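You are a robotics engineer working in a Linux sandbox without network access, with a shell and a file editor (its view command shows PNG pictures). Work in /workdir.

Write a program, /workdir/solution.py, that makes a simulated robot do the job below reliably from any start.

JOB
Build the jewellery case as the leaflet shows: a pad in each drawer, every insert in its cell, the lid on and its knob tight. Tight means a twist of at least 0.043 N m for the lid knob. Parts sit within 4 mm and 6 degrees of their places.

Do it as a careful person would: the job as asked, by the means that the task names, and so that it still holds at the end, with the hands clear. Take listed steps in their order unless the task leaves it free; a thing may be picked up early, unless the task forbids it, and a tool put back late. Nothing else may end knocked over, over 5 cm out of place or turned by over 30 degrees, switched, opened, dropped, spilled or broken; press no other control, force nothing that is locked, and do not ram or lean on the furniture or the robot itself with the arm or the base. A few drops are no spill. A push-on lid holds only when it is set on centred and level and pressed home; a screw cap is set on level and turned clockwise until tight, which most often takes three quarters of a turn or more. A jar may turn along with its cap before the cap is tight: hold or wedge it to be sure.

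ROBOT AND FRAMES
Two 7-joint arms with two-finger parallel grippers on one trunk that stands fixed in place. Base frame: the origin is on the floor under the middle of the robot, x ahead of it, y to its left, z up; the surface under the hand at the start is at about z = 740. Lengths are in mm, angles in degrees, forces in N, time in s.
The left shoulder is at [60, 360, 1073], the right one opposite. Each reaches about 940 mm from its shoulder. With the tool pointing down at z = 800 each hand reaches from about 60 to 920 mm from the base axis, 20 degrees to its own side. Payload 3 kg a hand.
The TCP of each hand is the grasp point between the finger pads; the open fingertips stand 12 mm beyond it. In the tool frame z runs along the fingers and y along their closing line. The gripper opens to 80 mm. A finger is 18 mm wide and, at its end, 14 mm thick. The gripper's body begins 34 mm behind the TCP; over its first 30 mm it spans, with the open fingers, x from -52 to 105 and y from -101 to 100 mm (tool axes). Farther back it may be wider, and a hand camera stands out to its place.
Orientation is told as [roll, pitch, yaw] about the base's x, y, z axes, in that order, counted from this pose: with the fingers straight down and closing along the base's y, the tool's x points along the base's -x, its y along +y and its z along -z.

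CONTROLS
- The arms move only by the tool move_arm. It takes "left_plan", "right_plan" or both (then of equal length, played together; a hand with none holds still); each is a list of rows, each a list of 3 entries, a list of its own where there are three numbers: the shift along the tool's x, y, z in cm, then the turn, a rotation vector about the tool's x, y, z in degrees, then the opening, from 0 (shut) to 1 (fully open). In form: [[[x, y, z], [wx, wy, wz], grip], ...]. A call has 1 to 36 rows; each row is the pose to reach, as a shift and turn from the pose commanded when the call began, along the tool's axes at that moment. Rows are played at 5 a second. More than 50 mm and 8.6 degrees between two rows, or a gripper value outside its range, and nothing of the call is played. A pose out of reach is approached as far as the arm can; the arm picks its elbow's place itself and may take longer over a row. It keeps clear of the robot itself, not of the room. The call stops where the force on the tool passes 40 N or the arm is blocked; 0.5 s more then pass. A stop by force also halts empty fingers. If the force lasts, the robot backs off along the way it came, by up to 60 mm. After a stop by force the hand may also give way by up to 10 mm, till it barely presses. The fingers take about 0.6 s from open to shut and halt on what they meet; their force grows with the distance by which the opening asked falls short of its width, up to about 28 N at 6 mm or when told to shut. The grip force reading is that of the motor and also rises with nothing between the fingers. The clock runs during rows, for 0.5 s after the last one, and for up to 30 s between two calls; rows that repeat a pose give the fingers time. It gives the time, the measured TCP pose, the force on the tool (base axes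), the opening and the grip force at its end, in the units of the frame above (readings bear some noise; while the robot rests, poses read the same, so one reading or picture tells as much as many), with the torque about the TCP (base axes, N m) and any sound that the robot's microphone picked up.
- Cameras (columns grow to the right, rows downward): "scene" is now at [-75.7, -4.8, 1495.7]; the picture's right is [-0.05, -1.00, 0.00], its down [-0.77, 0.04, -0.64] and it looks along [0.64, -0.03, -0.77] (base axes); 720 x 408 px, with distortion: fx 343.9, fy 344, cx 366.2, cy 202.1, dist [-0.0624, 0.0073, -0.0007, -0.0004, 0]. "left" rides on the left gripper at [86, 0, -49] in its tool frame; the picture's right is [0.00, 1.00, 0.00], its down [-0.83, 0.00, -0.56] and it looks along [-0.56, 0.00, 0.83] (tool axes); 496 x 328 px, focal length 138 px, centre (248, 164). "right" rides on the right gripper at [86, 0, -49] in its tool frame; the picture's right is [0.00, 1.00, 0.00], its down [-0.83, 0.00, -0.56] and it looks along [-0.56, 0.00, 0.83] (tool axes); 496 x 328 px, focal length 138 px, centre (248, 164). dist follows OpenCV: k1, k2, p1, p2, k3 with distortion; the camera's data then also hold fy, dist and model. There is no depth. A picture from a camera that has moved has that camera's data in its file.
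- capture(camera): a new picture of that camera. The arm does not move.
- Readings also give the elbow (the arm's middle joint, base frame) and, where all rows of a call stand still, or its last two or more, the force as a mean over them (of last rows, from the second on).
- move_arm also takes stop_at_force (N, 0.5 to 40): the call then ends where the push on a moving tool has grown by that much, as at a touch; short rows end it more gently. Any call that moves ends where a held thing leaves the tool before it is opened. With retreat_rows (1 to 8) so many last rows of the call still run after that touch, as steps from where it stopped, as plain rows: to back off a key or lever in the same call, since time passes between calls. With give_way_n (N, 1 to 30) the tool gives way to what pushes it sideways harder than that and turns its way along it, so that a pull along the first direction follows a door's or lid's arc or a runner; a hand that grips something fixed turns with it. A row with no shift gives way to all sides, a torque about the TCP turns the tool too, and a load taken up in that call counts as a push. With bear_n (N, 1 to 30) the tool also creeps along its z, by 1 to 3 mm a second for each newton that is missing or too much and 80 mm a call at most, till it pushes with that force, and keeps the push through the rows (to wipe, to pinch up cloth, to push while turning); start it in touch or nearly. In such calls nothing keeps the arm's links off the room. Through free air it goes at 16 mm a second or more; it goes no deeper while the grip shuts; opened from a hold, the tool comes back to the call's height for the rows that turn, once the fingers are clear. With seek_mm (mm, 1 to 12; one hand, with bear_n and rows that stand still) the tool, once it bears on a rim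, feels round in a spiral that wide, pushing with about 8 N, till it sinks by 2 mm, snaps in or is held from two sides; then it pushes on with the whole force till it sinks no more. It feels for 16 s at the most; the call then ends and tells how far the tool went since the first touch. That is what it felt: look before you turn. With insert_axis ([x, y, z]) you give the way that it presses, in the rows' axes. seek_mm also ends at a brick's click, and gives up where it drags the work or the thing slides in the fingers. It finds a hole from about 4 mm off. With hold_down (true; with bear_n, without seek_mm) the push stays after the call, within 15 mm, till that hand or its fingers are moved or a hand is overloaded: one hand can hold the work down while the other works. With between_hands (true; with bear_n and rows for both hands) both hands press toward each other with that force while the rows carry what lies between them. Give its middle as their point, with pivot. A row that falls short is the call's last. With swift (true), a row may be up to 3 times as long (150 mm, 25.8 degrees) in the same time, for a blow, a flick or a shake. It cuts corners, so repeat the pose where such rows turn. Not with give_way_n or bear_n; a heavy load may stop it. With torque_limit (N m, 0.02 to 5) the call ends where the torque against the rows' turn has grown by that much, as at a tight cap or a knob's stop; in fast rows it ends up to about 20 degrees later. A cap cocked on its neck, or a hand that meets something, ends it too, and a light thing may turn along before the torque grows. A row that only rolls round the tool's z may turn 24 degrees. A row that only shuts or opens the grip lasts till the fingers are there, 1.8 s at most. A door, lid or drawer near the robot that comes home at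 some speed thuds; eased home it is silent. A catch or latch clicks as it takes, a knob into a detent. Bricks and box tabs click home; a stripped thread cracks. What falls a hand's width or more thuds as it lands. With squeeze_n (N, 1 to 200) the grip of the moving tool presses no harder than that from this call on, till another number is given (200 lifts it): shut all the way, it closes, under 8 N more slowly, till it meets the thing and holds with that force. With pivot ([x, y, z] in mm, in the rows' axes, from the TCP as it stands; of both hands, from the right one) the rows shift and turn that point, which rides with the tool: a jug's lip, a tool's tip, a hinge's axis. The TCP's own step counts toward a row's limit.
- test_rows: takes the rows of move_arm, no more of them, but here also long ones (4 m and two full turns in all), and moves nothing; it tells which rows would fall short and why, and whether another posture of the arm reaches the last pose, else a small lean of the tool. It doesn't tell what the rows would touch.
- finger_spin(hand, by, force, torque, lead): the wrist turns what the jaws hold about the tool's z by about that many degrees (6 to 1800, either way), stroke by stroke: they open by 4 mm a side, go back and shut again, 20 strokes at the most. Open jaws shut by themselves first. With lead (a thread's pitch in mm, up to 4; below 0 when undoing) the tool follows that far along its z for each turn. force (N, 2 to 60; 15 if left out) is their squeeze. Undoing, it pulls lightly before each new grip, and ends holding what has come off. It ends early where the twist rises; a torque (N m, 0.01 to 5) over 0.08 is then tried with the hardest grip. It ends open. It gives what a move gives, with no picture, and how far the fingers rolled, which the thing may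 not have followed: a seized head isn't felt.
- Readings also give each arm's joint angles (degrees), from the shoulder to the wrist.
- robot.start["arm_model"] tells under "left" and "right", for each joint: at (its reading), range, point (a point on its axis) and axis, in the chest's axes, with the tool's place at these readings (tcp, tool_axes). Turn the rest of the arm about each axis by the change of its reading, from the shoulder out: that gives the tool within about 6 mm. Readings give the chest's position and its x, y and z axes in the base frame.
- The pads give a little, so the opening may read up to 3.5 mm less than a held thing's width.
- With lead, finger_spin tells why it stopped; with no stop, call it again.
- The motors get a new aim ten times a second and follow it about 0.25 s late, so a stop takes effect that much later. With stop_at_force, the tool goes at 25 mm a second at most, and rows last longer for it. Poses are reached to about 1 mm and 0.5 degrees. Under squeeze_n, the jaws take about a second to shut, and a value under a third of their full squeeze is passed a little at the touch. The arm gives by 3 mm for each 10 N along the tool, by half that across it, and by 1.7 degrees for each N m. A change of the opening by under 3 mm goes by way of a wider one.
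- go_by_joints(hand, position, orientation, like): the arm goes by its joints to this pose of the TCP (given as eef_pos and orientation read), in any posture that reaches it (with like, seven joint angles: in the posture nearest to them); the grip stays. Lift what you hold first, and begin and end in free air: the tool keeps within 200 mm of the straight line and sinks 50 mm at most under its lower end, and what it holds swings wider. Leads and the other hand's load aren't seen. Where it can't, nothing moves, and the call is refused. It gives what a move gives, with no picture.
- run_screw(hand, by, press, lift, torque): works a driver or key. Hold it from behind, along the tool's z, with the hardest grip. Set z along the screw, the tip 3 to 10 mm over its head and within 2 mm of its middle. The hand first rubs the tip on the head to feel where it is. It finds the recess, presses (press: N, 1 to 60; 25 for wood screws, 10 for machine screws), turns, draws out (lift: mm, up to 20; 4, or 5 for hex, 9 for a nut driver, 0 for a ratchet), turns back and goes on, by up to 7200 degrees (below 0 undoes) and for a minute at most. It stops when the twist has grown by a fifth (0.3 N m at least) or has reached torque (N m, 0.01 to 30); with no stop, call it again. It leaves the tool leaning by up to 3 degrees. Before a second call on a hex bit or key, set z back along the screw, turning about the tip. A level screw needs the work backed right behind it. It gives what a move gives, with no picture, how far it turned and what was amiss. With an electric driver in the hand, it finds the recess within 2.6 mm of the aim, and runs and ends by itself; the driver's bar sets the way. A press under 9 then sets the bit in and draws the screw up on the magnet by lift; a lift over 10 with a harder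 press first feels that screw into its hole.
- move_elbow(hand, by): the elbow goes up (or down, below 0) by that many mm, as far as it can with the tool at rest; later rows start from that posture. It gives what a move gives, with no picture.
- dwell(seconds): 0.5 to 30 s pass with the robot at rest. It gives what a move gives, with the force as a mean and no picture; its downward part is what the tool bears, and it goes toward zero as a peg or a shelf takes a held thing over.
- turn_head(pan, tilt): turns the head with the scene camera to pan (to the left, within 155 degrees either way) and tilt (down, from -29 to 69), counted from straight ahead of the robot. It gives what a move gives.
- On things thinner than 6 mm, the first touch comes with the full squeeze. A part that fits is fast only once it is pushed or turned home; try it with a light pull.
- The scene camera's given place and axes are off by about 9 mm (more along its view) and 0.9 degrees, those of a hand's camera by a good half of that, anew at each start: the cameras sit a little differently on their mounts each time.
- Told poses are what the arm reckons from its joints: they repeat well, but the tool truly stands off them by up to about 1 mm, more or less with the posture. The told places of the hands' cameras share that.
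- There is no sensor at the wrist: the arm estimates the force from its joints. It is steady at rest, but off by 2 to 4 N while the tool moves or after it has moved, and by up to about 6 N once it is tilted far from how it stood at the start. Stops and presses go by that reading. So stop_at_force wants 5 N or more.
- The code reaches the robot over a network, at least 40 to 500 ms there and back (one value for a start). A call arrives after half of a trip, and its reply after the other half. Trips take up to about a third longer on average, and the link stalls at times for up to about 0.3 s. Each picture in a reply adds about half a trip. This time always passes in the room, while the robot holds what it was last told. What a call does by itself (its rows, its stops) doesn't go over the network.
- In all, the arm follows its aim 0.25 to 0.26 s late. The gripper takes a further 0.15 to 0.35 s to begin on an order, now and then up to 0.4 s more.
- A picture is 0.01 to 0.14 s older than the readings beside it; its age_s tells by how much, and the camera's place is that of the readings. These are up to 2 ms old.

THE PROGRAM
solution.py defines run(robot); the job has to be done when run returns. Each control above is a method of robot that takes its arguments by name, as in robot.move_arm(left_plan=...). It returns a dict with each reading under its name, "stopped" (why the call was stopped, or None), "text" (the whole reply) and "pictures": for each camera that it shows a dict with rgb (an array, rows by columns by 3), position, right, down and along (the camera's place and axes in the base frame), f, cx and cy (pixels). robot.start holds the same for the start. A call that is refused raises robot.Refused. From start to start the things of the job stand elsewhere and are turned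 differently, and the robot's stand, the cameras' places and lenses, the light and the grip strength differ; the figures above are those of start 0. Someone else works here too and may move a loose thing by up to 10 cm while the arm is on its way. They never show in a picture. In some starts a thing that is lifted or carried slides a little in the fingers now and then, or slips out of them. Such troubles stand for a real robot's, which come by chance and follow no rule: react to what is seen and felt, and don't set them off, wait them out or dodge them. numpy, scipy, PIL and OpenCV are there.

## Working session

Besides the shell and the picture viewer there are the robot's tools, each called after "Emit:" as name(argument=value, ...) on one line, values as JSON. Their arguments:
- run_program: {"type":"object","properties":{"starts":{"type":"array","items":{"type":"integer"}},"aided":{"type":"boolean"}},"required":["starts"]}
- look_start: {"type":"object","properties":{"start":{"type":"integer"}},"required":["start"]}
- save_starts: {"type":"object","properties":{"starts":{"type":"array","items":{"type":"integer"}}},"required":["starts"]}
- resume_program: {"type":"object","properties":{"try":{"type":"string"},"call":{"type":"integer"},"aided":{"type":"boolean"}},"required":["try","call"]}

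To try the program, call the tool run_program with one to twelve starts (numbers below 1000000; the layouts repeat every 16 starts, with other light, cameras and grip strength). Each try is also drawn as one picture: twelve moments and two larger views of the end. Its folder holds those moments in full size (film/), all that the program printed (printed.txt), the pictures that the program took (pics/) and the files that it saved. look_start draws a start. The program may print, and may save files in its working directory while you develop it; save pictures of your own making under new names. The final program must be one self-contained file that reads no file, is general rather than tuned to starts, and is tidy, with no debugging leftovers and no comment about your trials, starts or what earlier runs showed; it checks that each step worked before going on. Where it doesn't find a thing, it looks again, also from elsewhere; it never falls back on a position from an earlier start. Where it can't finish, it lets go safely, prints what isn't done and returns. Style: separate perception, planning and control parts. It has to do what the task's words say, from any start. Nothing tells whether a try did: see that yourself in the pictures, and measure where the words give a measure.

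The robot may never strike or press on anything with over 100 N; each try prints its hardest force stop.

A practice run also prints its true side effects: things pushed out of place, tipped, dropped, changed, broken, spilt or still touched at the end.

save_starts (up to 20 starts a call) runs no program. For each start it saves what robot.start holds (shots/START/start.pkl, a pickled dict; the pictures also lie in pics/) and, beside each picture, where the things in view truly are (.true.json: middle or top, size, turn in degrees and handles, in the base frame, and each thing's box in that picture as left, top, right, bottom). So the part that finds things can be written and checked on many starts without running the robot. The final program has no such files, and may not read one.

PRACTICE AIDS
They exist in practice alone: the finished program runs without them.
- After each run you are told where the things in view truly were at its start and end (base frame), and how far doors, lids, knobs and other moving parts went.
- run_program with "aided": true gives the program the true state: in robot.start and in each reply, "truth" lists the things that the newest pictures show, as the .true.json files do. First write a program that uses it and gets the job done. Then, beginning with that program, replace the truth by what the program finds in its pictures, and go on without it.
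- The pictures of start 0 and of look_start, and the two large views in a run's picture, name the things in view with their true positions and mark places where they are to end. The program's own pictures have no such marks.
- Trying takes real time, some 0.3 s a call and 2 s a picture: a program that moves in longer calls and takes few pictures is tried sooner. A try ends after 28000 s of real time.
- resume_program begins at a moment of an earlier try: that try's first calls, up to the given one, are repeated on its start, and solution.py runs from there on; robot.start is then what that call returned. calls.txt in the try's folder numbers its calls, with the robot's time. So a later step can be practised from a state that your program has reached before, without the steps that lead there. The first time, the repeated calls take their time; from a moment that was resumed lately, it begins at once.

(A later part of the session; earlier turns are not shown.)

Emit:
run_program(starts=[81,82,83,84,85,86,87,88,89,90,91,92])

```text
start 81: the program ran to its end; ended at 1239 s after 548 calls; force stops 0; side effects: none; picture: runs/030_start81/film.png
truly, at the start (base frame, mm): jewellery case middle [712.0, 83.0, 774.0], turned -131.0 degrees; small drawer middle [429.0, 2.0, 755.0], turned -179.0 degrees; drawer pad middle [550.0, 7.0, 748.0], turned 146.0 degrees; small drawer middle [463.0, 281.0, 755.0], turned -175.0 degrees; drawer pad middle [876.0, 250.0, 748.0], turned 107.0 degrees; small drawer middle [579.0, 269.0, 755.0], turned -33.0 degrees; drawer pad middle [756.0, 397.0, 748.0], turned 37.0 degrees; long divider middle [541.0, 507.0, 759.0], turned 4.0 degrees; short divider middle [543.0, 475.0, 759.0], turned 4.0 degrees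; short divider middle [546.0, 443.0, 759.0], turned 4.0 degrees; ring roll middle [485.0, -230.0, 748.0], turned -90.0 degrees; ring roll middle [503.0, -353.0, 748.0], turned 85.0 degrees; ring roll middle [548.0, -123.0, 748.0], turned -117.0 degrees; watch pillow middle [482.0, 144.0, 753.0], turned -82.0 degrees; stud pad middle [551.0, -246.0, 748.0], turned -98.0 degrees; watch pillow middle [572.0, -351.0, 753.0], turned -123.0 degrees
truly, at the end (base frame, mm): jewellery case middle [639.0, 102.0, 774.0], turned 143.0 degrees; small drawer middle [687.0, 74.0, 759.0], turned 143.0 degrees; small drawer middle [599.0, 141.0, 759.0], turned 143.0 degrees; small drawer middle [643.0, 107.0, 759.0], turned 143.0 degrees; long divider middle [639.0, 102.0, 793.0], turned -37.0 degrees; short divider middle [661.0, 86.0, 793.0], turned -127.0 degrees; short divider middle [618.0, 118.0, 793.0], turned -127.0 degrees; ring roll middle [688.0, 78.0, 787.0], turned -37.0 degrees; ring roll middle [697.0, 90.0, 787.0], turned 143.0 degrees; ring roll middle [706.0, 103.0, 787.0], turned -37.0 degrees; watch pillow middle [624.0, 82.0, 792.0], turned 143.0 degrees; stud pad middle [654.0, 122.0, 787.0], turned -37.0 degrees; watch pillow middle [582.0, 113.0, 792.0], turned -37.0 degrees; stud pad middle [612.0, 154.0, 787.0], turned -37.0 degrees; window lid middle [639.0, 102.0, 809.0], turned 143.0 degrees; lid knob middle [639.0, 102.0, 824.0], turned 92.0 degrees

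start 82: the program ran to its end; ended at 1216 s after 534 calls; force stops 0; side effects: none; picture: runs/030_start82/film.png
truly, at the start (base frame, mm): jewellery case middle [752.0, 15.0, 774.0], turned 171.0 degrees; small drawer middle [497.0, 66.0, 755.0], turned 115.0 degrees; drawer pad middle [630.0, 166.0, 748.0], turned -90.0 degrees; small drawer middle [501.0, 194.0, 755.0], turned -88.0 degrees; drawer pad middle [575.0, -124.0, 748.0], turned 152.0 degrees; small drawer middle [539.0, 297.0, 755.0], turned -97.0 degrees; drawer pad middle [802.0, 175.0, 748.0], turned 140.0 degrees; long divider middle [667.0, 429.0, 759.0], turned -3.0 degrees; short divider middle [665.0, 397.0, 759.0], turned -3.0 degrees; short divider middle [663.0, 365.0, 759.0], turned -3.0 degrees; ring roll middle [449.0, -491.0, 748.0], turned -78.0 degrees; ring roll middle [767.0, -393.0, 748.0], turned -104.0 degrees; ring roll middle [441.0, -195.0, 748.0], turned 121.0 degrees; watch pillow middle [607.0, -427.0, 753.0], turned 170.0 degrees; stud pad middle [451.0, -35.0, 748.0], turned 33.0 degrees; watch pillow middle [547.0, -255.0, 753.0], turned -100.0 degrees
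truly, at the end (base frame, mm): jewellery case middle [582.0, 37.0, 774.0], turned -99.0 degrees; small drawer middle [576.0, 39.0, 759.0], turned -99.0 degrees; small drawer middle [567.0, -17.0, 759.0], turned -99.0 degrees; small drawer middle [584.0, 94.0, 759.0], turned -99.0 degrees; long divider middle [582.0, 37.0, 793.0], turned -99.0 degrees; short divider middle [587.0, 64.0, 793.0], turned -9.0 degrees; short divider middle [578.0, 11.0, 793.0], turned -9.0 degrees; ring roll middle [566.0, 93.0, 787.0], turned 82.0 degrees; ring roll middle [581.0, 90.0, 787.0], turned 82.0 degrees; ring roll middle [550.0, 95.0, 787.0], turned -99.0 degrees; watch pillow middle [599.0, -19.0, 792.0], turned -99.0 degrees; stud pad middle [550.0, -11.0, 787.0], turned 81.0 degrees; watch pillow middle [607.0, 34.0, 792.0], turned -99.0 degrees; stud pad middle [558.0, 41.0, 787.0], turned 81.0 degrees; window lid middle [582.0, 37.0, 809.0], turned -98.0 degrees; lid knob middle [582.0, 37.0, 824.0], turned -130.0 degrees

start 83: the program ran to its end; ended at 1141 s after 495 calls; force stops 0; side effects: none; picture: runs/030_start83/film.png
truly, at the start (base frame, mm): jewellery case middle [695.0, -9.0, 774.0], turned -147.0 degrees; small drawer middle [485.0, 4.0, 755.0], turned -92.0 degrees; drawer pad middle [715.0, 158.0, 748.0], turned -100.0 degrees; small drawer middle [482.0, 223.0, 755.0], turned -90.0 degrees; drawer pad middle [622.0, 285.0, 748.0], turned -35.0 degrees; small drawer middle [467.0, 92.0, 755.0], turned 107.0 degrees; drawer pad middle [448.0, 398.0, 748.0], turned 21.0 degrees; long divider middle [594.0, 479.0, 759.0], turned 4.0 degrees; short divider middle [595.0, 447.0, 759.0], turned 4.0 degrees; short divider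 middle [597.0, 415.0, 759.0], turned 4.0 degrees; ring roll middle [409.0, -243.0, 748.0], turned -54.0 degrees; ring roll middle [439.0, -323.0, 748.0], turned -118.0 degrees; ring roll middle [757.0, -459.0, 748.0], turned 161.0 degrees; watch pillow middle [421.0, -101.0, 753.0], turned 152.0 degrees; stud pad middle [587.0, -396.0, 748.0], turned 148.0 degrees; watch pillow middle [456.0, -429.0, 753.0], turned -29.0 degrees
truly, at the end (base frame, mm): jewellery case middle [561.0, 20.0, 774.0], turned -110.0 degrees; small drawer middle [536.0, -31.0, 759.0], turned -110.0 degrees; small drawer middle [573.0, 73.0, 759.0], turned -109.0 degrees; small drawer middle [555.0, 22.0, 759.0], turned -110.0 degrees; long divider middle [561.0, 20.0, 793.0], turned -110.0 degrees; short divider middle [570.0, 44.0, 793.0], turned -19.0 degrees; short divider middle [552.0, -5.0, 793.0], turned -20.0 degrees; ring roll middle [570.0, 73.0, 787.0], turned 70.0 degrees; ring roll middle [540.0, 83.0, 787.0], turned 70.0 degrees; ring roll middle [555.0, 78.0, 787.0], turned -110.0 degrees; watch pillow middle [585.0, 12.0, 792.0], turned -109.0 degrees; stud pad middle [520.0, -21.0, 787.0], turned 69.0 degrees; watch pillow middle [566.0, -38.0, 792.0], turned 70.0 degrees; stud pad middle [538.0, 28.0, 787.0], turned 71.0 degrees; window lid middle [561.0, 19.0, 809.0], turned -109.0 degrees; lid knob middle [561.0, 19.0, 824.0], turned -159.0 degrees

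start 84: the program ran to its end; ended at 867 s after 436 calls; force stops 0; side effects: none; picture: runs/030_start84/film.png
truly, at the start (base frame, mm): jewellery case middle [707.0, -215.0, 774.0], turned -1.0 degrees; small drawer middle [507.0, -24.0, 755.0], turned -89.0 degrees; drawer pad middle [759.0, -15.0, 748.0], turned -172.0 degrees; small drawer middle [651.0, -87.0, 755.0], turned -91.0 degrees; drawer pad middle [635.0, 77.0, 748.0], turned 172.0 degrees; small drawer middle [478.0, 251.0, 755.0], turned -104.0 degrees; drawer pad middle [818.0, 169.0, 748.0], turned -9.0 degrees; long divider middle [633.0, 336.0, 759.0], turned 2.0 degrees; short divider middle [634.0, 304.0, 759.0], turned 2.0 degrees; short divider middle [635.0, 272.0, 759.0], turned 2.0 degrees; ring roll middle [697.0, -606.0, 748.0], turned -133.0 degrees; ring roll middle [693.0, -382.0, 748.0], turned 30.0 degrees; ring roll middle [567.0, -187.0, 748.0], turned 1.0 degrees; watch pillow middle [466.0, -255.0, 753.0], turned -138.0 degrees; stud pad middle [598.0, -404.0, 748.0], turned 49.0 degrees; watch pillow middle [524.0, -132.0, 753.0], turned 89.0 degrees
truly, at the end (base frame, mm): jewellery case middle [499.0, 79.0, 774.0], turned 91.0 degrees; small drawer middle [506.0, 79.0, 759.0], turned 91.0 degrees; small drawer middle [505.0, 135.0, 759.0], turned 91.0 degrees; long divider middle [499.0, 80.0, 793.0], turned -89.0 degrees; short divider middle [668.0, 72.0, 741.0], turned -120.0 degrees; short divider middle [500.0, 53.0, 793.0], turned -179.0 degrees; ring roll middle [697.0, -606.0, 748.0], turned -133.0 degrees; ring roll middle [693.0, -382.0, 748.0], turned 30.0 degrees; ring roll middle [567.0, -187.0, 748.0], turned 1.0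 degrees; watch pillow middle [466.0, -255.0, 753.0], turned -138.0 degrees; stud pad middle [598.0, -404.0, 748.0], turned 49.0 degrees; watch pillow middle [524.0, -132.0, 753.0], turned 89.0 degrees; stud pad middle [451.0, -124.0, 748.0], turned 110.0 degrees; window lid middle [857.0, -509.0, 750.0], turned -177.0 degrees; lid knob middle [542.0, -521.0, 751.0], turned -10.0 degrees; ring box lid middle [611.0, 653.0, 750.0], turned 7.0 degrees
<run_path>.Stuck: a short divider doesn't go in

start 85: the program ran to its end; ended at 1095 s after 498 calls; force stops 0; side effects: none; picture: runs/030_start85/film.png
truly, at the start (base frame, mm): jewellery case middle [768.0, 106.0, 774.0], turned 85.0 degrees; small drawer middle [622.0, 205.0, 755.0], turned 72.0 degrees; drawer pad middle [699.0, 403.0, 748.0], turned 44.0 degrees; small drawer middle [493.0, 295.0, 755.0], turned -92.0 degrees; drawer pad middle [754.0, 275.0, 748.0], turned 133.0 degrees; small drawer middle [533.0, 371.0, 755.0], turned -86.0 degrees; drawer pad middle [598.0, 50.0, 748.0], turned 111.0 degrees; long divider middle [520.0, 527.0, 759.0], turned 9.0 degrees; short divider middle [525.0, 496.0, 759.0], turned 9.0 degrees; short divider middle [530.0, 464.0, 759.0], turned 9.0 degrees; ring roll middle [518.0, -250.0, 748.0], turned 162.0 degrees; ring roll middle [804.0, -367.0, 748.0], turned 136.0 degrees; ring roll middle [553.0, -70.0, 748.0], turned -113.0 degrees; watch pillow middle [463.0, 112.0, 753.0], turned 49.0 degrees; stud pad middle [481.0, -96.0, 748.0], turned -39.0 degrees; watch pillow middle [491.0, -176.0, 753.0], turned -168.0 degrees
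truly, at the end (base frame, mm): jewellery case middle [579.0, -24.0, 774.0], turned 153.0 degrees; long divider middle [580.0, -25.0, 793.0], turned 153.0 degrees; short divider middle [603.0, -36.0, 793.0], turned -117.0 degrees; short divider middle [556.0, -12.0, 793.0], turned -117.0 degrees; ring roll middle [631.0, -40.0, 787.0], turned 153.0 degrees; ring roll middle [638.0, -26.0, 787.0], turned 155.0 degrees; ring roll middle [645.0, -11.0, 787.0], turned -26.0 degrees; watch pillow middle [568.0, -47.0, 792.0], turned -27.0 degrees; stud pad middle [543.0, 22.0, 787.0], turned -27.0 degrees; watch pillow middle [521.0, -22.0, 792.0], turned 153.0 degrees; stud pad middle [591.0, -2.0, 787.0], turned -27.0 degrees; window lid middle [579.0, -24.0, 809.0], turned 154.0 degrees; lid knob middle [579.0, -24.0, 824.0], turned 26.0 degrees; yellow t-shirt middle [559.0, -588.0, 773.0], its own corners (two of the hem, then the upper outer ends) [[539.0, -637.0, 746.0], [545.0, -571.0, 745.0], [539.0, -503.0, 745.0], [597.0, -654.0, 745.0]], the middle of its top edge [574.0, -533.0, 765.0], 20% lying open; carton tray middle [664.0, -590.0, 775.0], turned -90.0 degrees; yellow t-shirt middle [769.0, -592.0, 773.0], its own corners (two of the hem, then the upper outer ends) [[789.0, -543.0, 746.0], [783.0, -609.0, 745.0], [789.0, -677.0, 745.0], [731.0, -526.0, 745.0]], the middle of its top edge [754.0, -647.0, 765.0], 20% lying open

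start 86: the program ran to its end; ended at 1174 s after 502 calls; force stops 1, the hardest at 40 N; side effects: none; picture: runs/030_start86/film.png
truly, at the start (base frame, mm): jewellery case middle [446.0, -12.0, 774.0], turned 106.0 degrees; small drawer middle [431.0, 162.0, 755.0], turned -113.0 degrees; drawer pad middle [711.0, 87.0, 748.0], turned -172.0 degrees; small drawer middle [488.0, 281.0, 755.0], turned -129.0 degrees; drawer pad middle [606.0, -8.0, 748.0], turned -26.0 degrees; small drawer middle [364.0, 307.0, 755.0], turned -179.0 degrees; drawer pad middle [617.0, 228.0, 748.0], turned 35.0 degrees; long divider middle [477.0, 461.0, 759.0], turned 4.0 degrees; short divider middle [479.0, 429.0, 759.0], turned 4.0 degrees; short divider middle [482.0, 397.0, 759.0], turned 4.0 degrees; ring roll middle [393.0, -412.0, 748.0], turned 84.0 degrees; ring roll middle [639.0, -435.0, 748.0], turned -37.0 degrees; ring roll middle [342.0, -295.0, 748.0], turned -150.0 degrees; watch pillow middle [464.0, -214.0, 753.0], turned -133.0 degrees; stud pad middle [704.0, -14.0, 748.0], turned 80.0 degrees; watch pillow middle [377.0, -211.0, 753.0], turned 128.0 degrees
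truly, at the end (base frame, mm): jewellery case middle [402.0, -84.0, 774.0], turned 170.0 degrees; small drawer middle [457.0, -87.0, 759.0], turned 170.0 degrees; small drawer middle [402.0, -77.0, 759.0], turned 170.0 degrees; small drawer middle [348.0, -68.0, 759.0], turned 170.0 degrees; long divider middle [402.0, -84.0, 793.0], turned 170.0 degrees; short divider middle [428.0, -89.0, 793.0], turned -100.0 degrees; short divider middle [376.0, -80.0, 793.0], turned -100.0 degrees; ring roll middle [456.0, -83.0, 787.0], turned 170.0 degrees; ring roll middle [459.0, -68.0, 787.0], turned -11.0 degrees; ring roll middle [461.0, -53.0, 787.0], turned -10.0 degrees; watch pillow middle [397.0, -109.0, 792.0], turned 170.0 degrees; stud pad middle [354.0, -50.0, 787.0], turned 170.0 degrees; watch pillow middle [346.0, -99.0, 792.0], turned 170.0 degrees; stud pad middle [406.0, -60.0, 787.0], turned 170.0 degrees; window lid middle [402.0, -84.0, 809.0], turned -10.0 degrees; lid knob middle [402.0, -84.0, 824.0], turned 13.0 degrees

start 87: the program ran to its end; ended at 2600 s after 968 calls; force stops 0; side effects: none; picture: runs/030_start87/film.png
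truly, at the start (base frame, mm): jewellery case middle [664.0, -50.0, 774.0], turned -179.0 degrees; small drawer middle [666.0, 68.0, 755.0], turned 94.0 degrees; drawer pad middle [821.0, -61.0, 748.0], turned 54.0 degrees; small drawer middle [564.0, 208.0, 755.0], turned 172.0 degrees; drawer pad middle [815.0, 110.0, 748.0], turned -167.0 degrees; small drawer middle [691.0, 220.0, 755.0], turned 0.0 degrees; drawer pad middle [854.0, 298.0, 748.0], turned -124.0 degrees; long divider middle [696.0, 411.0, 759.0], turned 27.0 degrees; short divider middle [710.0, 382.0, 759.0], turned 27.0 degrees; short divider middle [725.0, 354.0, 759.0], turned 27.0 degrees; ring roll middle [583.0, -483.0, 748.0], turned -69.0 degrees; ring roll middle [648.0, -147.0, 748.0], turned 92.0 degrees; ring roll middle [674.0, -444.0, 748.0], turned -29.0 degrees; watch pillow middle [560.0, -259.0, 753.0], turned 107.0 degrees; stud pad middle [594.0, -170.0, 748.0], turned 97.0 degrees; watch pillow middle [566.0, -389.0, 753.0], turned -97.0 degrees
truly, at the end (base frame, mm): jewellery case middle [562.0, 63.0, 774.0], turned 7.0 degrees; long divider middle [562.0, 63.0, 793.0], turned 7.0 degrees; short divider middle [536.0, 59.0, 793.0], turned -83.0 degrees; short divider middle [588.0, 66.0, 793.0], turned -82.0 degrees; ring roll middle [513.0, 31.0, 787.0], turned 7.0 degrees; ring roll middle [515.0, 15.0, 787.0], turned -173.0 degrees; ring roll middle [510.0, 47.0, 787.0], turned -173.0 degrees; watch pillow middle [558.0, 88.0, 792.0], turned -173.0 degrees; stud pad middle [564.0, 38.0, 787.0], turned 8.0 degrees; watch pillow middle [610.0, 94.0, 792.0], turned 8.0 degrees; stud pad middle [618.0, 45.0, 787.0], turned -172.0 degrees; window lid middle [562.0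, 63.0, 809.0], turned 8.0 degrees; lid knob middle [562.0, 63.0, 824.0], turned -4.0 degrees; yellow t-shirt middle [609.0, -688.0, 773.0], its own corners (two of the hem, then the upper outer ends) [[589.0, -737.0, 746.0], [595.0, -671.0, 745.0], [589.0, -603.0, 745.0], [647.0, -754.0, 745.0]], the middle of its top edge [624.0, -633.0, 765.0], 20% lying open; carton tray middle [714.0, -690.0, 775.0], turned -90.0 degrees; ring box lid middle [661.0, 753.0, 750.0], turned 7.0 degrees

start 88: the program ran to its end; ended at 1228 s after 528 calls; force stops 3, the hardest at 40 N; side effects: none; picture: runs/030_start88/film.png
truly, at the start (base frame, mm): jewellery case middle [522.0, -72.0, 774.0], turned 97.0 degrees; small drawer middle [433.0, 156.0, 755.0], turned 135.0 degrees; drawer pad middle [736.0, -66.0, 748.0], turned -177.0 degrees; small drawer middle [800.0, 221.0, 755.0], turned 95.0 degrees; drawer pad middle [571.0, 151.0, 748.0], turned 29.0 degrees; small drawer middle [398.0, 3.0, 755.0], turned 178.0 degrees; drawer pad middle [690.0, 57.0, 748.0], turned 138.0 degrees; long divider middle [567.0, 359.0, 759.0], turned -3.0 degrees; short divider middle [565.0, 327.0, 759.0], turned -3.0 degrees; short divider middle [563.0, 295.0, 759.0], turned -3.0 degrees; ring roll middle [630.0, -555.0, 748.0], turned 61.0 degrees; ring roll middle [440.0, -410.0, 748.0], turned -20.0 degrees; ring roll middle [670.0, -403.0, 748.0], turned -20.0 degrees; watch pillow middle [419.0, -230.0, 753.0], turned 89.0 degrees; stud pad middle [648.0, -131.0, 748.0], turned -73.0 degrees; watch pillow middle [532.0, -452.0, 753.0], turned 56.0 degrees
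truly, at the end (base frame, mm): jewellery case middle [438.0, -105.0, 774.0], turned 169.0 degrees; small drawer middle [440.0, -98.0, 759.0], turned 169.0 degrees; small drawer middle [386.0, -88.0, 759.0], turned 169.0 degrees; small drawer middle [493.0, -109.0, 759.0], turned 169.0 degrees; long divider middle [439.0, -104.0, 793.0], turned 169.0 degrees; short divider middle [464.0, -109.0, 793.0], turned -101.0 degrees; short divider middle [412.0, -99.0, 793.0], turned -101.0 degrees; ring roll middle [495.0, -89.0, 787.0], turned 169.0 degrees; ring roll middle [492.0, -105.0, 787.0], turned -11.0 degrees; ring roll middle [498.0, -74.0, 787.0], turned -11.0 degrees; watch pillow middle [434.0, -130.0, 792.0], turned 170.0 degrees; stud pad middle [443.0, -80.0, 787.0], turned -11.0 degrees; watch pillow middle [381.0, -119.0, 792.0], turned 169.0 degrees; stud pad middle [391.0, -69.0, 787.0], turned -11.0 degrees; window lid middle [438.0, -105.0, 809.0], turned -10.0 degrees; lid knob middle [438.0, -105.0, 824.0], turned -164.0 degrees

start 89: the program ran to its end; ended at 1120 s after 502 calls; force stops 0; side effects: none; picture: runs/030_start89/film.png
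truly, at the start (base frame, mm): jewellery case middle [729.0, -62.0, 774.0], turned -82.0 degrees; small drawer middle [564.0, -113.0, 755.0], turned 90.0 degrees; drawer pad middle [773.0, 89.0, 748.0], turned -87.0 degrees; small drawer middle [531.0, 102.0, 755.0], turned -139.0 degrees; drawer pad middle [745.0, 200.0, 748.0], turned 141.0 degrees; small drawer middle [482.0, 234.0, 755.0], turned -80.0 degrees; drawer pad middle [744.0, 311.0, 748.0], turned -82.0 degrees; long divider middle [496.0, 413.0, 759.0], turned 6.0 degrees; short divider middle [499.0, 381.0, 759.0], turned 6.0 degrees; short divider middle [502.0, 349.0, 759.0], turned 6.0 degrees; ring roll middle [488.0, -358.0, 748.0], turned -91.0 degrees; ring roll middle [687.0, -512.0, 748.0], turned -44.0 degrees; ring roll middle [646.0, -406.0, 748.0], turned -60.0 degrees; watch pillow middle [463.0, -9.0, 753.0], turned 169.0 degrees; stud pad middle [640.0, -202.0, 748.0], turned -109.0 degrees; watch pillow middle [608.0, -288.0, 753.0], turned -36.0 degrees
truly, at the end (base frame, mm): jewellery case middle [501.0, -39.0, 774.0], turned -4.0 degrees; long divider middle [501.0, -38.0, 793.0], turned -3.0 degrees; short divider middle [475.0, -37.0, 793.0], turned -94.0 degrees; short divider middle [527.0, -40.0, 793.0], turned -94.0 degrees; ring roll middle [448.0, -45.0, 787.0], turned -4.0 degrees; ring roll middle [447.0, -61.0, 787.0], turned -4.0 degrees; ring roll middle [446.0, -76.0, 787.0], turned -4.0 degrees; watch pillow middle [555.0, -17.0, 792.0], turned -4.0 degrees; stud pad middle [499.0, -63.0, 787.0], turned 176.0 degrees; watch pillow middle [502.0, -13.0, 792.0], turned 177.0 degrees; stud pad middle [552.0, -66.0, 787.0], turned 177.0 degrees; window lid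 middle [501.0, -39.0, 809.0], turned 177.0 degrees; lid knob middle [501.0, -39.0, 824.0], turned 63.0 degrees; yellow t-shirt middle [560.0, -688.0, 773.0], its own corners (two of the hem, then the upper outer ends) [[540.0, -737.0, 746.0], [545.0, -671.0, 745.0], [539.0, -603.0, 745.0], [597.0, -754.0, 745.0]], the middle of its top edge [574.0, -633.0, 765.0], 20% lying open; carton tray middle [664.0, -690.0, 775.0], turned -90.0 degrees; ring box lid middle [611.0, 753.0, 750.0], turned 7.0 degrees

start 90: the program ran to its end; ended at 1181 s after 496 calls; force stops 0; side effects: none; picture: runs/030_start90/film.png
truly, at the start (base frame, mm): jewellery case middle [732.0, -2.0, 774.0], turned -115.0 degrees; small drawer middle [532.0, 120.0, 755.0], turned 174.0 degrees; drawer pad middle [639.0, 160.0, 748.0], turned -86.0 degrees; small drawer middle [497.0, 267.0, 755.0], turned -99.0 degrees; drawer pad middle [669.0, 237.0, 748.0], turned 81.0 degrees; small drawer middle [463.0, 398.0, 755.0], turned -18.0 degrees; drawer pad middle [832.0, 340.0, 748.0], turned 125.0 degrees; long divider middle [601.0, 480.0, 759.0], turned -7.0 degrees; short divider middle [597.0, 448.0, 759.0], turned -7.0 degrees; short divider middle [593.0, 416.0, 759.0], turned -7.0 degrees; ring roll middle [562.0, -22.0, 748.0], turned -115.0 degrees; ring roll middle [478.0, -218.0, 748.0], turned 20.0 degrees; ring roll middle [465.0, -133.0, 748.0], turned -78.0 degrees; watch pillow middle [565.0, -105.0, 753.0], turned -128.0 degrees; stud pad middle [553.0, -270.0, 748.0], turned -50.0 degrees; watch pillow middle [659.0, -325.0, 753.0], turned -73.0 degrees
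truly, at the end (base frame, mm): jewellery case middle [580.0, 17.0, 774.0], turned -157.0 degrees; small drawer middle [627.0, 45.0, 759.0], turned -156.0 degrees; small drawer middle [577.0, 23.0, 759.0], turned -157.0 degrees; small drawer middle [527.0, 1.0, 759.0], turned -157.0 degrees; long divider middle [580.0, 17.0, 793.0], turned -156.0 degrees; short divider middle [605.0, 28.0, 793.0], turned -66.0 degrees; short divider middle [556.0, 7.0, 793.0], turned -67.0 degrees; ring roll middle [618.0, 62.0, 787.0], turned -157.0 degrees; ring roll middle [624.0, 47.0, 787.0], turned 23.0 degrees; ring roll middle [612.0, 76.0, 787.0], turned 23.0 degrees; watch pillow middle [542.0, -27.0, 792.0], turned -156.0 degrees; stud pad middle [571.0, 40.0, 787.0], turned 24.0 degrees; watch pillow middle [589.0, -6.0, 792.0], turned -157.0 degrees; stud pad middle [523.0, 19.0, 787.0], turned -157.0 degrees; window lid middle [580.0, 17.0, 809.0], turned 24.0 degrees; lid knob middle [580.0, 17.0, 824.0], turned 168.0 degrees

start 91: the program ran to its end; ended at 1110 s after 500 calls; force stops 0; side effects: none; picture: runs/030_start91/film.png
truly, at the start (base frame, mm): jewellery case middle [653.0, -131.0, 774.0], turned -165.0 degrees; small drawer middle [493.0, 16.0, 755.0], turned -89.0 degrees; drawer pad middle [628.0, 46.0, 748.0], turned -80.0 degrees; small drawer middle [480.0, 106.0, 755.0], turned -87.0 degrees; drawer pad middle [729.0, 39.0, 748.0], turned -177.0 degrees; small drawer middle [428.0, 181.0, 755.0], turned -94.0 degrees; drawer pad middle [751.0, 211.0, 748.0], turned 3.0 degrees; long divider middle [550.0, 317.0, 759.0], turned -8.0 degrees; short divider middle [546.0, 285.0, 759.0], turned -8.0 degrees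; short divider middle [542.0, 254.0, 759.0], turned -8.0 degrees; ring roll middle [431.0, -433.0, 748.0], turned 121.0 degrees; ring roll middle [568.0, -487.0, 748.0], turned -128.0 degrees; ring roll middle [700.0, -566.0, 748.0], turned -168.0 degrees; watch pillow middle [432.0, -268.0, 753.0], turned 76.0 degrees; stud pad middle [512.0, -296.0, 748.0], turned -76.0 degrees; watch pillow middle [523.0, -582.0, 753.0], turned 42.0 degrees
truly, at the end (base frame, mm): jewellery case middle [563.0, -121.0, 774.0], turned -98.0 degrees; small drawer middle [549.0, -176.0, 759.0], turned -98.0 degrees; small drawer middle [563.0, -66.0, 759.0], turned -98.0 degrees; small drawer middle [556.0, -121.0, 759.0], turned -98.0 degrees; long divider middle [562.0, -122.0, 793.0], turned -98.0 degrees; short divider middle [566.0, -96.0, 793.0], turned -8.0 degrees; short divider middle [559.0, -148.0, 793.0], turned -8.0 degrees; ring roll middle [529.0, -64.0, 787.0], turned -98.0 degrees; ring roll middle [560.0, -68.0, 787.0], turned 82.0 degrees; ring roll middle [545.0, -67.0, 787.0], turned 82.0 degrees; watch pillow middle [587.0, -125.0, 792.0], turned 83.0 degrees; stud pad middle [531.0, -171.0, 787.0], turned -98.0 degrees; watch pillow middle [580.0, -178.0, 792.0], turned 172.0 degrees; stud pad middle [538.0, -118.0, 787.0], turned 82.0 degrees; window lid middle [563.0, -121.0, 809.0], turned 83.0 degrees; lid knob middle [563.0, -121.0, 824.0], turned -119.0 degrees

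start 92: the program ran to its end; ended at 1155 s after 529 calls; force stops 0; side effects: none; picture: runs/030_start92/film.png
truly, at the start (base frame, mm): jewellery case middle [789.0, 56.0, 774.0], turned -167.0 degrees; small drawer middle [576.0, 74.0, 755.0], turned 31.0 degrees; drawer pad middle [851.0, 194.0, 748.0], turned -84.0 degrees; small drawer middle [545.0, 207.0, 755.0], turned -109.0 degrees; drawer pad middle [702.0, 215.0, 748.0], turned -93.0 degrees; small drawer middle [489.0, 356.0, 755.0], turned -166.0 degrees; drawer pad middle [767.0, 352.0, 748.0], turned -73.0 degrees; long divider middle [598.0, 451.0, 759.0], turned 5.0 degrees; short divider middle [601.0, 419.0, 759.0], turned 5.0 degrees; short divider middle [604.0, 387.0, 759.0], turned 5.0 degrees; ring roll middle [614.0, -62.0, 748.0], turned 37.0 degrees; ring roll middle [602.0, -137.0, 748.0], turned -128.0 degrees; ring roll middle [503.0, -340.0, 748.0], turned -8.0 degrees; watch pillow middle [613.0, -238.0, 753.0], turned 171.0 degrees; stud pad middle [790.0, -447.0, 748.0], turned 95.0 degrees; watch pillow middle [713.0, -333.0, 753.0], turned 76.0 degrees
truly, at the end (base frame, mm): jewellery case middle [537.0, -39.0, 774.0], turned 176.0 degrees; small drawer middle [536.0, -32.0, 759.0], turned 176.0 degrees; small drawer middle [482.0, -28.0, 759.0], turned 176.0 degrees; small drawer middle [593.0, -36.0, 759.0], turned 176.0 degrees; long divider middle [537.0, -39.0, 793.0], turned 176.0 degrees; short divider middle [563.0, -41.0, 793.0], turned -94.0 degrees; short divider middle [510.0, -37.0, 793.0], turned -94.0 degrees; ring roll middle [592.0, -1.0, 787.0], turned -4.0 degrees; ring roll middle [591.0, -17.0, 787.0], turned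 175.0 degrees; ring roll middle [590.0, -33.0, 787.0], turned -4.0 degrees; watch pillow middle [536.0, -63.0, 792.0], turned 177.0 degrees; stud pad middle [485.0, -10.0, 787.0], turned 177.0 degrees; watch pillow middle [483.0, -60.0, 792.0], turned 176.0 degrees; stud pad middle [538.0, -14.0, 787.0], turned -3.0 degrees; window lid middle [537.0, -39.0, 809.0], turned -3.0 degrees; lid knob middle [537.0, -39.0, 824.0], turned 6.0 degrees
```

```bash
cd /workdir; ./sm.sh 030 2>&1 | cut -c1-220 | head -120
```

```text
== 030_start81 30 grips
 <374 STOPPED stopped in row 12 (right hand): >
 375 REAL stud pad:
== 030_start82 31 grips
 <114 pick failed> <123 STOPPED stopped in row 15 (right hand): >
 124 REAL stud pad:
== 030_start83 29 grips

== 030_start84 21 grips
 <116 pick failed> <314 pick failed> <350 pick failed> <435 EXC Traceback (most recent call last):>
== 030_start85 29 grips

== 030_start86 28 grips

== 030_start87 48 grips
 <137 SETBACK something is in the drawer's way> turn turn turn turn turn turn turn turn turn turn turn turn <756 STOPPED stopped in row 20 (right hand): >
 757 REAL stud pad: <799 STOPPED stopped in row 31 (right hand): >
 800 REAL stud pad: <825 STOPPED stopped in row 14 (right hand): >
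 826 REAL stud pad:
== 030_start88 29 grips
 <315 STOPPED stopped in row 15 (right hand): >
 316 REAL ring roll: <487 STOPPED stopped in row 1 (right hand): t>
== 030_start89 29 grips

== 030_start90 29 grips

== 030_start91 27 grips

== 030_start92 31 grips
```

```bash
cd /workdir && cat lg.sh; W=190 ./lg.sh 030_start84 255 436 "JOINTS\|arrive\|CHECKP" | head -120
```

```text
#!/bin/bash
# lg.sh run [from-call] [to-call] [exclude-regex]
awk -v a=${2:-0} -v b=${3:-9999} '{c=substr($1,2)+0; if(substr($1,1,1)=="[" && c>=a && c<=b) print}' /workdir/runs/$1/log.txt | grep -v "CHECKPOINT\|${4:-arrive}" | sed 's/  */ /g; s/\[ /[/g; s/ \]/]/g; s/-0\. /0 /g; s/ 0\. / 0 /g;s/ 0\. / 0 /g; s/^\[\([0-9]*\) [0-9]*\]/\1/' | cut -c1-${W:-150}
255 grip drawer 49.30 50.40 8.80
256 drawer in [55.29 -33.15 4.06] [0.2 0.8 -0.7] None
260 standing case 0.86 [-0.18 -0.05 0 0 0 0.01] v46
260 out 29.00
262 feel [-0.93 -0.04 -15.1] [-1.5 -0.2 -15.3] [1.3 -0.1 0.1] False
263 feel [-41. 0.16 0.] [-40.8 0.2 0.1] [0.5 -1.1 -1.1] False
266 standing case 0.89 [-0.14 0.59 0 0 0 0.22] v47
266 out -1.00
266 fill the long divider (0.00,left,[633.45 336.32 745.])
268 standing case 0.90 [0.49 0.07 0 0 0 0.13] v48
270 measure rack 0.82 [-0.86 -0.02 0 0 0 0.15] v49
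270 measure long divider 0.97 [0. 0.14 0 -0.02 0 0.05] v49
272 feel [-0.2 -0.59 -21.7] [0.2 -0.7 -22.1] [-0.9 -0.3 0.9] False
273 grip long divider 1.80 2.40 29.00
275 measure case 1.00 [0.18 0.18 0 0 0 0.04] v50
277 feel [0 0 -43.4] [-0.1 0.1 -40.2] [1.1 -0.4 2.5] True
277 short 0.20
281 feel [0. 0 -38.4] [0.7 0.5 -34.6] [-0.4 -0.1 0.5] True
281 excess long divider 0.80
282 fill a short divider (0.00,left,[633.74 304.29 745.])
284 standing case 0.94 [-0.52 -0.64 0 0 0 -0.03] v51
287 measure rack 0.90 [0.36 0.36 0 0 0 -0.27] v52
287 measure short divider 0.94 [0 -0.06 0 0.01 0 0.05] v52
289 feel [0.7 0.3 -21.5] [0.9 0.3 -22.1] [-0.2 -0.7 1.6] False
290 grip short divider 1.80 2.40 29.10
293 measure case 0.88 [-0.06 -0.19 0 0 0 0.33] v53
296 feel [0 0 -43.87] [0.9 0 -10.6] [0.5 -1.9 0.1] True
297 seek [521.2 54.4 827.8] [-3.3 -0.2 9.3] (left joints allow a turn about the tool's z of: [100.0, -300.0],the left tool went since the first touch: [1.4, 0.3, -4.1])
298 short 25.59
300 feel [-0.55 -0.17 -23.7] [0.7 -0.1 -21.] [0.9 2.8 5.] False
302 fill a short divider (0.00,left,[655. 80. 740.])
304 standing case 0.92 [-0.8 -0.99 0 0 0 0.56] v54
306 standing short divider 0.00 [0. 0 0 0 0 0.] v55
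306 search short divider ([680.52 77.81 740.])
306 fill a short divider (0.00,left,[680.52 77.81 740.])
308 standing case 0.94 [-0.04 -0.16 0 0 0 0.02] v56
310 standing short divider 0.82 [0 3.87 0 0 0 0.26] v57
312 feel [-0.15 -0.09 -21.3] [0.3 0.3 -20.7] [-0.5 -0.8 0.6] False
313 grip short divider 0.00 2.40 21.30
314 pick failed
315 fill a short divider (0.00,left,[683.85 75.84 740.])
317 standing case 0.97 [0.43 1.18 0 0 0 0.02] v58
317 search short divider ([652.52 67.51 740.])
317 fill a short divider (0.00,left,[635.17 272.68 745.])
320 standing case 0.91 [-0.33 -0.93 0 0 0 -0.01] v59
323 measure rack 0.88 [-0.17 -0.2 0 0 0 0.17] v60
323 measure short divider 0.75 [0. 0.43 0 -0.05 0 -0.15] v60
325 feel [-0.2 0.05 -21.5] [0.1 0.4 -21.3] [1.9 0.1 0.1] False
326 grip short divider 1.80 2.40 29.50
329 measure case 0.87 [-0.28 -0.41 0 0 0 0.24] v61
333 feel [0 0 -44.] [0. -0.2 -40.6] [1.3 0.3 0.9] True
333 short 0.37
337 feel [0. 0 -39.] [-0.9 -1.8 -35.2] [1.4 -1.2 2.1] True
337 excess short divider 0.80
338 fill a short divider (1.00,left,[652.52 67.51 740.])
340 standing case 0.95 [0.07 0.08 0 0 0 -0.18] v62
342 standing short divider 0.00 [0. 0 0 0 0 0.] v63
342 search short divider ([678.05 72.82 740.])
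342 fill a short divider (0.00,left,[678.05 72.82 740.])
344 standing case 0.97 [0.02 0.1 0 0 0 0.01] v64
346 standing short divider 0.88 [0. 3.44 0 0 0 0.17] v65
348 feel [-0.48 -0.07 -21.7] [-0.1 0.5 -21.3] [0. -1.4 0.4] False
349 grip short divider 0.00 2.40 22.60
350 pick failed
351 fill a short divider (0.00,left,[681. 71.07 740.])
353 standing case 0.95 [0.05 0.87 0 0 0 0.01] v66
353 search short divider ([651.93 72.29 740.])
353 fill a short divider (1.00,left,[651.93 72.29 740.])
355 standing case 0.94 [-0.08 -0.03 0 0 0 -0.03] v67
357 standing short divider 0.40 [0. 0.89 0 0 0 -0.14] v68
357 search short divider ([676.85 71.45 740.])
357 fill a short divider (0.00,left,[676.85 71.45 740.])
359 standing case 0.94 [0.08 -0.1 0 0 0 0.02] v69
359 search short divider ([650.57 69.45 740.])
359 fill a short divider (1.01,left,[650.57 69.45 740.])
361 standing case 0.93 [0 -0.02 0 0 0 0.03] v70
363 standing short divider 0.40 [0 1.01 0 0 0 -0.12] v71
363 search short divider ([673.46 64.97 740.])
363 fill a short divider (0.00,left,[673.46 64.97 740.])
365 standing case 0.93 [0.08 0.12 0 0 0 -0.01] v72
365 search short divider ([650.43 70.31 740.])
365 fill a short divider (1.00,left,[650.43 70.31 740.])
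367 standing case 0.96 [-0.13 -0.04 0 0 0 -0.02] v73
369 standing short divider 0.39 [0. 1.4 0 0 0 -0.04] v74
369 search short divider ([673.55 65.56 740.])
369 fill a short divider (0.00,left,[673.55 65.56 740.])
371 standing case 0.93 [-0.08 0.02 0 0 0 -0.] v75
371 search short divider ([651.61 71.84 740.])
371 fill a short divider (1.00,left,[651.61 71.84 740.])
373 standing case 0.93 [0.16 -0.14 0 0 0 0.01] v76
375 standing short divider 0.39 [0 1.54 0 0 0 -0.01] v77
375 search short divider ([674.99 67.03 740.])
375 fill a short divider (0.00,left,[674.99 67.03 740.])
377 standing case 0.93 [0.06 0.23 0 0 0 -0.03] v78
377 search short divider ([652.03 72.85 740.])
377 fill a short divider (1.00,left,[652.03 72.85 740.])
379 standing case 0.95 [-0.11 -0.12 0 0 0 0.03] v79
381 standing short divider 0.40 [0. 1.29 0 0 0 -0.02] v80
381 search short divider ([675.53 68.91 740.])
381 fill a short divider (0.00,left,[675.53 68.91 740.])
383 standing case 0.93 [0.11 0.21 0 0 0 0.01] v81
383 search short divider ([652.04 73.04 740.])
383 fill a short divider (1.00,left,[652.04 73.04 740.])
385 standing case 0.93 [0 -0.07 0 0 0 -0.01] v82
387 standing short divider 0.39 [0 1.56 0 0 0 -0.14] v83
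387 search short divider ([675.33 68.19 740.])
387 fill a short divider (0.00,left,[675.33 68.19 740.])
389 standing case 0.92 [-0.05 -0.09 0 0 0 -0.] v84
389 search short divider ([652.26 72.78 740.])
389 fill a short divider (1.00,left,[652.26 72.78 740.])
391 standing case 0.93 [0.01 0 0 0 0 -0.] v85
393 standing short divider 0.34 [0. 1.29 0 0 0 0.08] v86
393 search short divider ([675.3 68.07 740.])
393 fill a short divider (0.00,left,[675.3 68.07 740.])
395 standing case 0.92 [-0.12 0.05 0 0 0 0.02] v87
395 search short divider ([651.63 72.04 740.])
395 fill a short divider (1.00,left,[651.63 72.04 740.])
397 standing case 0.94 [0.43 -0.17 0 0 0 -0.06] v88
399 standing short divider 0.40 [0. 1.46 0 0 0 0.03] v89
399 search short divider ([674.79 67.26 740.])
```

```bash
cd /workdir && cat tmp/ov.py; cat tmp/rw.py; cat dev/vis.py | head -40; python tmp/ov.py 2 030_start84:52 030_start84:53 030_start84:60 030_start84:61
```

```text
exec(open('/workdir/dev/lib.py').read())
# ov.py cols run:n[:names] ...
ims=[]
for a in sys.argv[2:]:
    run,n,*names=a.split(':')
    v,th=look(run,int(n),os.path.exists(f'/workdir/runs/{run}/look{int(n):03d}.after'))
    if names:
        near=[t for t in th if np.linalg.norm(t.position[:2]-v.tool[:2,3])<200]
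        sel=[min([t for t in th if t.shape.name.startswith(k.replace('_',' ').rstrip('.')) and (not k.endswith('.') or t.shape.name==k[:-1])],key=lambda t:np.linalg.norm(t.position-v.tool[:3,3])) for k in names[0].split(',')]
        ims.append(overlay(v,sel,near,2,False)[:560,96:896] if not os.environ.get("Z") else overlay(v,sel,near,5,True))
    else: ims.append(raw(v,2)[:560,96:896])
c=int(sys.argv[1]); w=min(800,1920//c); sheet(ims,'/workdir/tmp/o.png',c,w,int(w*.7))
exec(open('/workdir/dev/lib.py').read())
ims=[]
for a in sys.argv[2:]:
    run,n=a.split(':'); v,th=look(run,int(n)); im=raw(v,2)[:560,96:896].copy(); cv2.putText(im,a,(5,25),0,0.8,(0,255,255),2); ims.append(im)
c=int(sys.argv[1]); w=min(800,1920//c); sheet(ims,'/workdir/tmp/o.png',c,w,int(w*.7))
import pickle
np.set_printoptions(precision=2,suppress=True,linewidth=200)
def overlay(view,things,others=(),sc=3,crop=True,reach=2):
    im=np.clip(view.image*140,0,255).astype(np.uint8)[:,:,::-1]
    im=cv2.resize(im,None,fx=sc,fy=sc,interpolation=cv2.INTER_CUBIC); allp=[]
    for t in things:
        e=Edges(view,t,[o for o in list(things)+list(others) if o is not t]).search(reach)
        p=view.project(apply(t.pose,e.points)); r=e.residuals(); allp.append(p)
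        for q,rr,w in zip(p,r,e.weights):
            col=(0,255,0) if abs(rr)<0.5 and w>.1 else (0,255,255) if abs(rr)<0.9 and w>.1 else (255,0,255)
            cv2.circle(im,tuple(int(v) for v in np.round(((q+.5)*sc-.5)*16)),16,col,-1,cv2.LINE_AA,4)
    allp=np.concatenate(allp) if allp else np.zeros((0,2))
    if crop and len(allp):
        a=np.maximum(allp.min(0)-12,0).astype(int)*sc; b=(allp.max(0)+12).astype(int)*sc
        im=im[a[1]:b[1],a[0]:b[0]]
    return im
def sheet(ims,out,cols=3,w=600,h=420):
    M=np.zeros((h*((len(ims)+cols-1)//cols),w*cols,3),np.uint8)
    for k,i in enumerate(ims):
        s=min(w/i.shape[1],h/i.shape[0]); i=cv2.resize(i,(int(i.shape[1]*s),int(i.shape[0]*s)),interpolation=cv2.INTER_AREA if s<1 else cv2.INTER_CUBIC)
        M[k//cols*h:k//cols*h+i.shape[0],k%cols*w:k%cols*w+i.shape[1]]=i
    cv2.imwrite(out,M)
```

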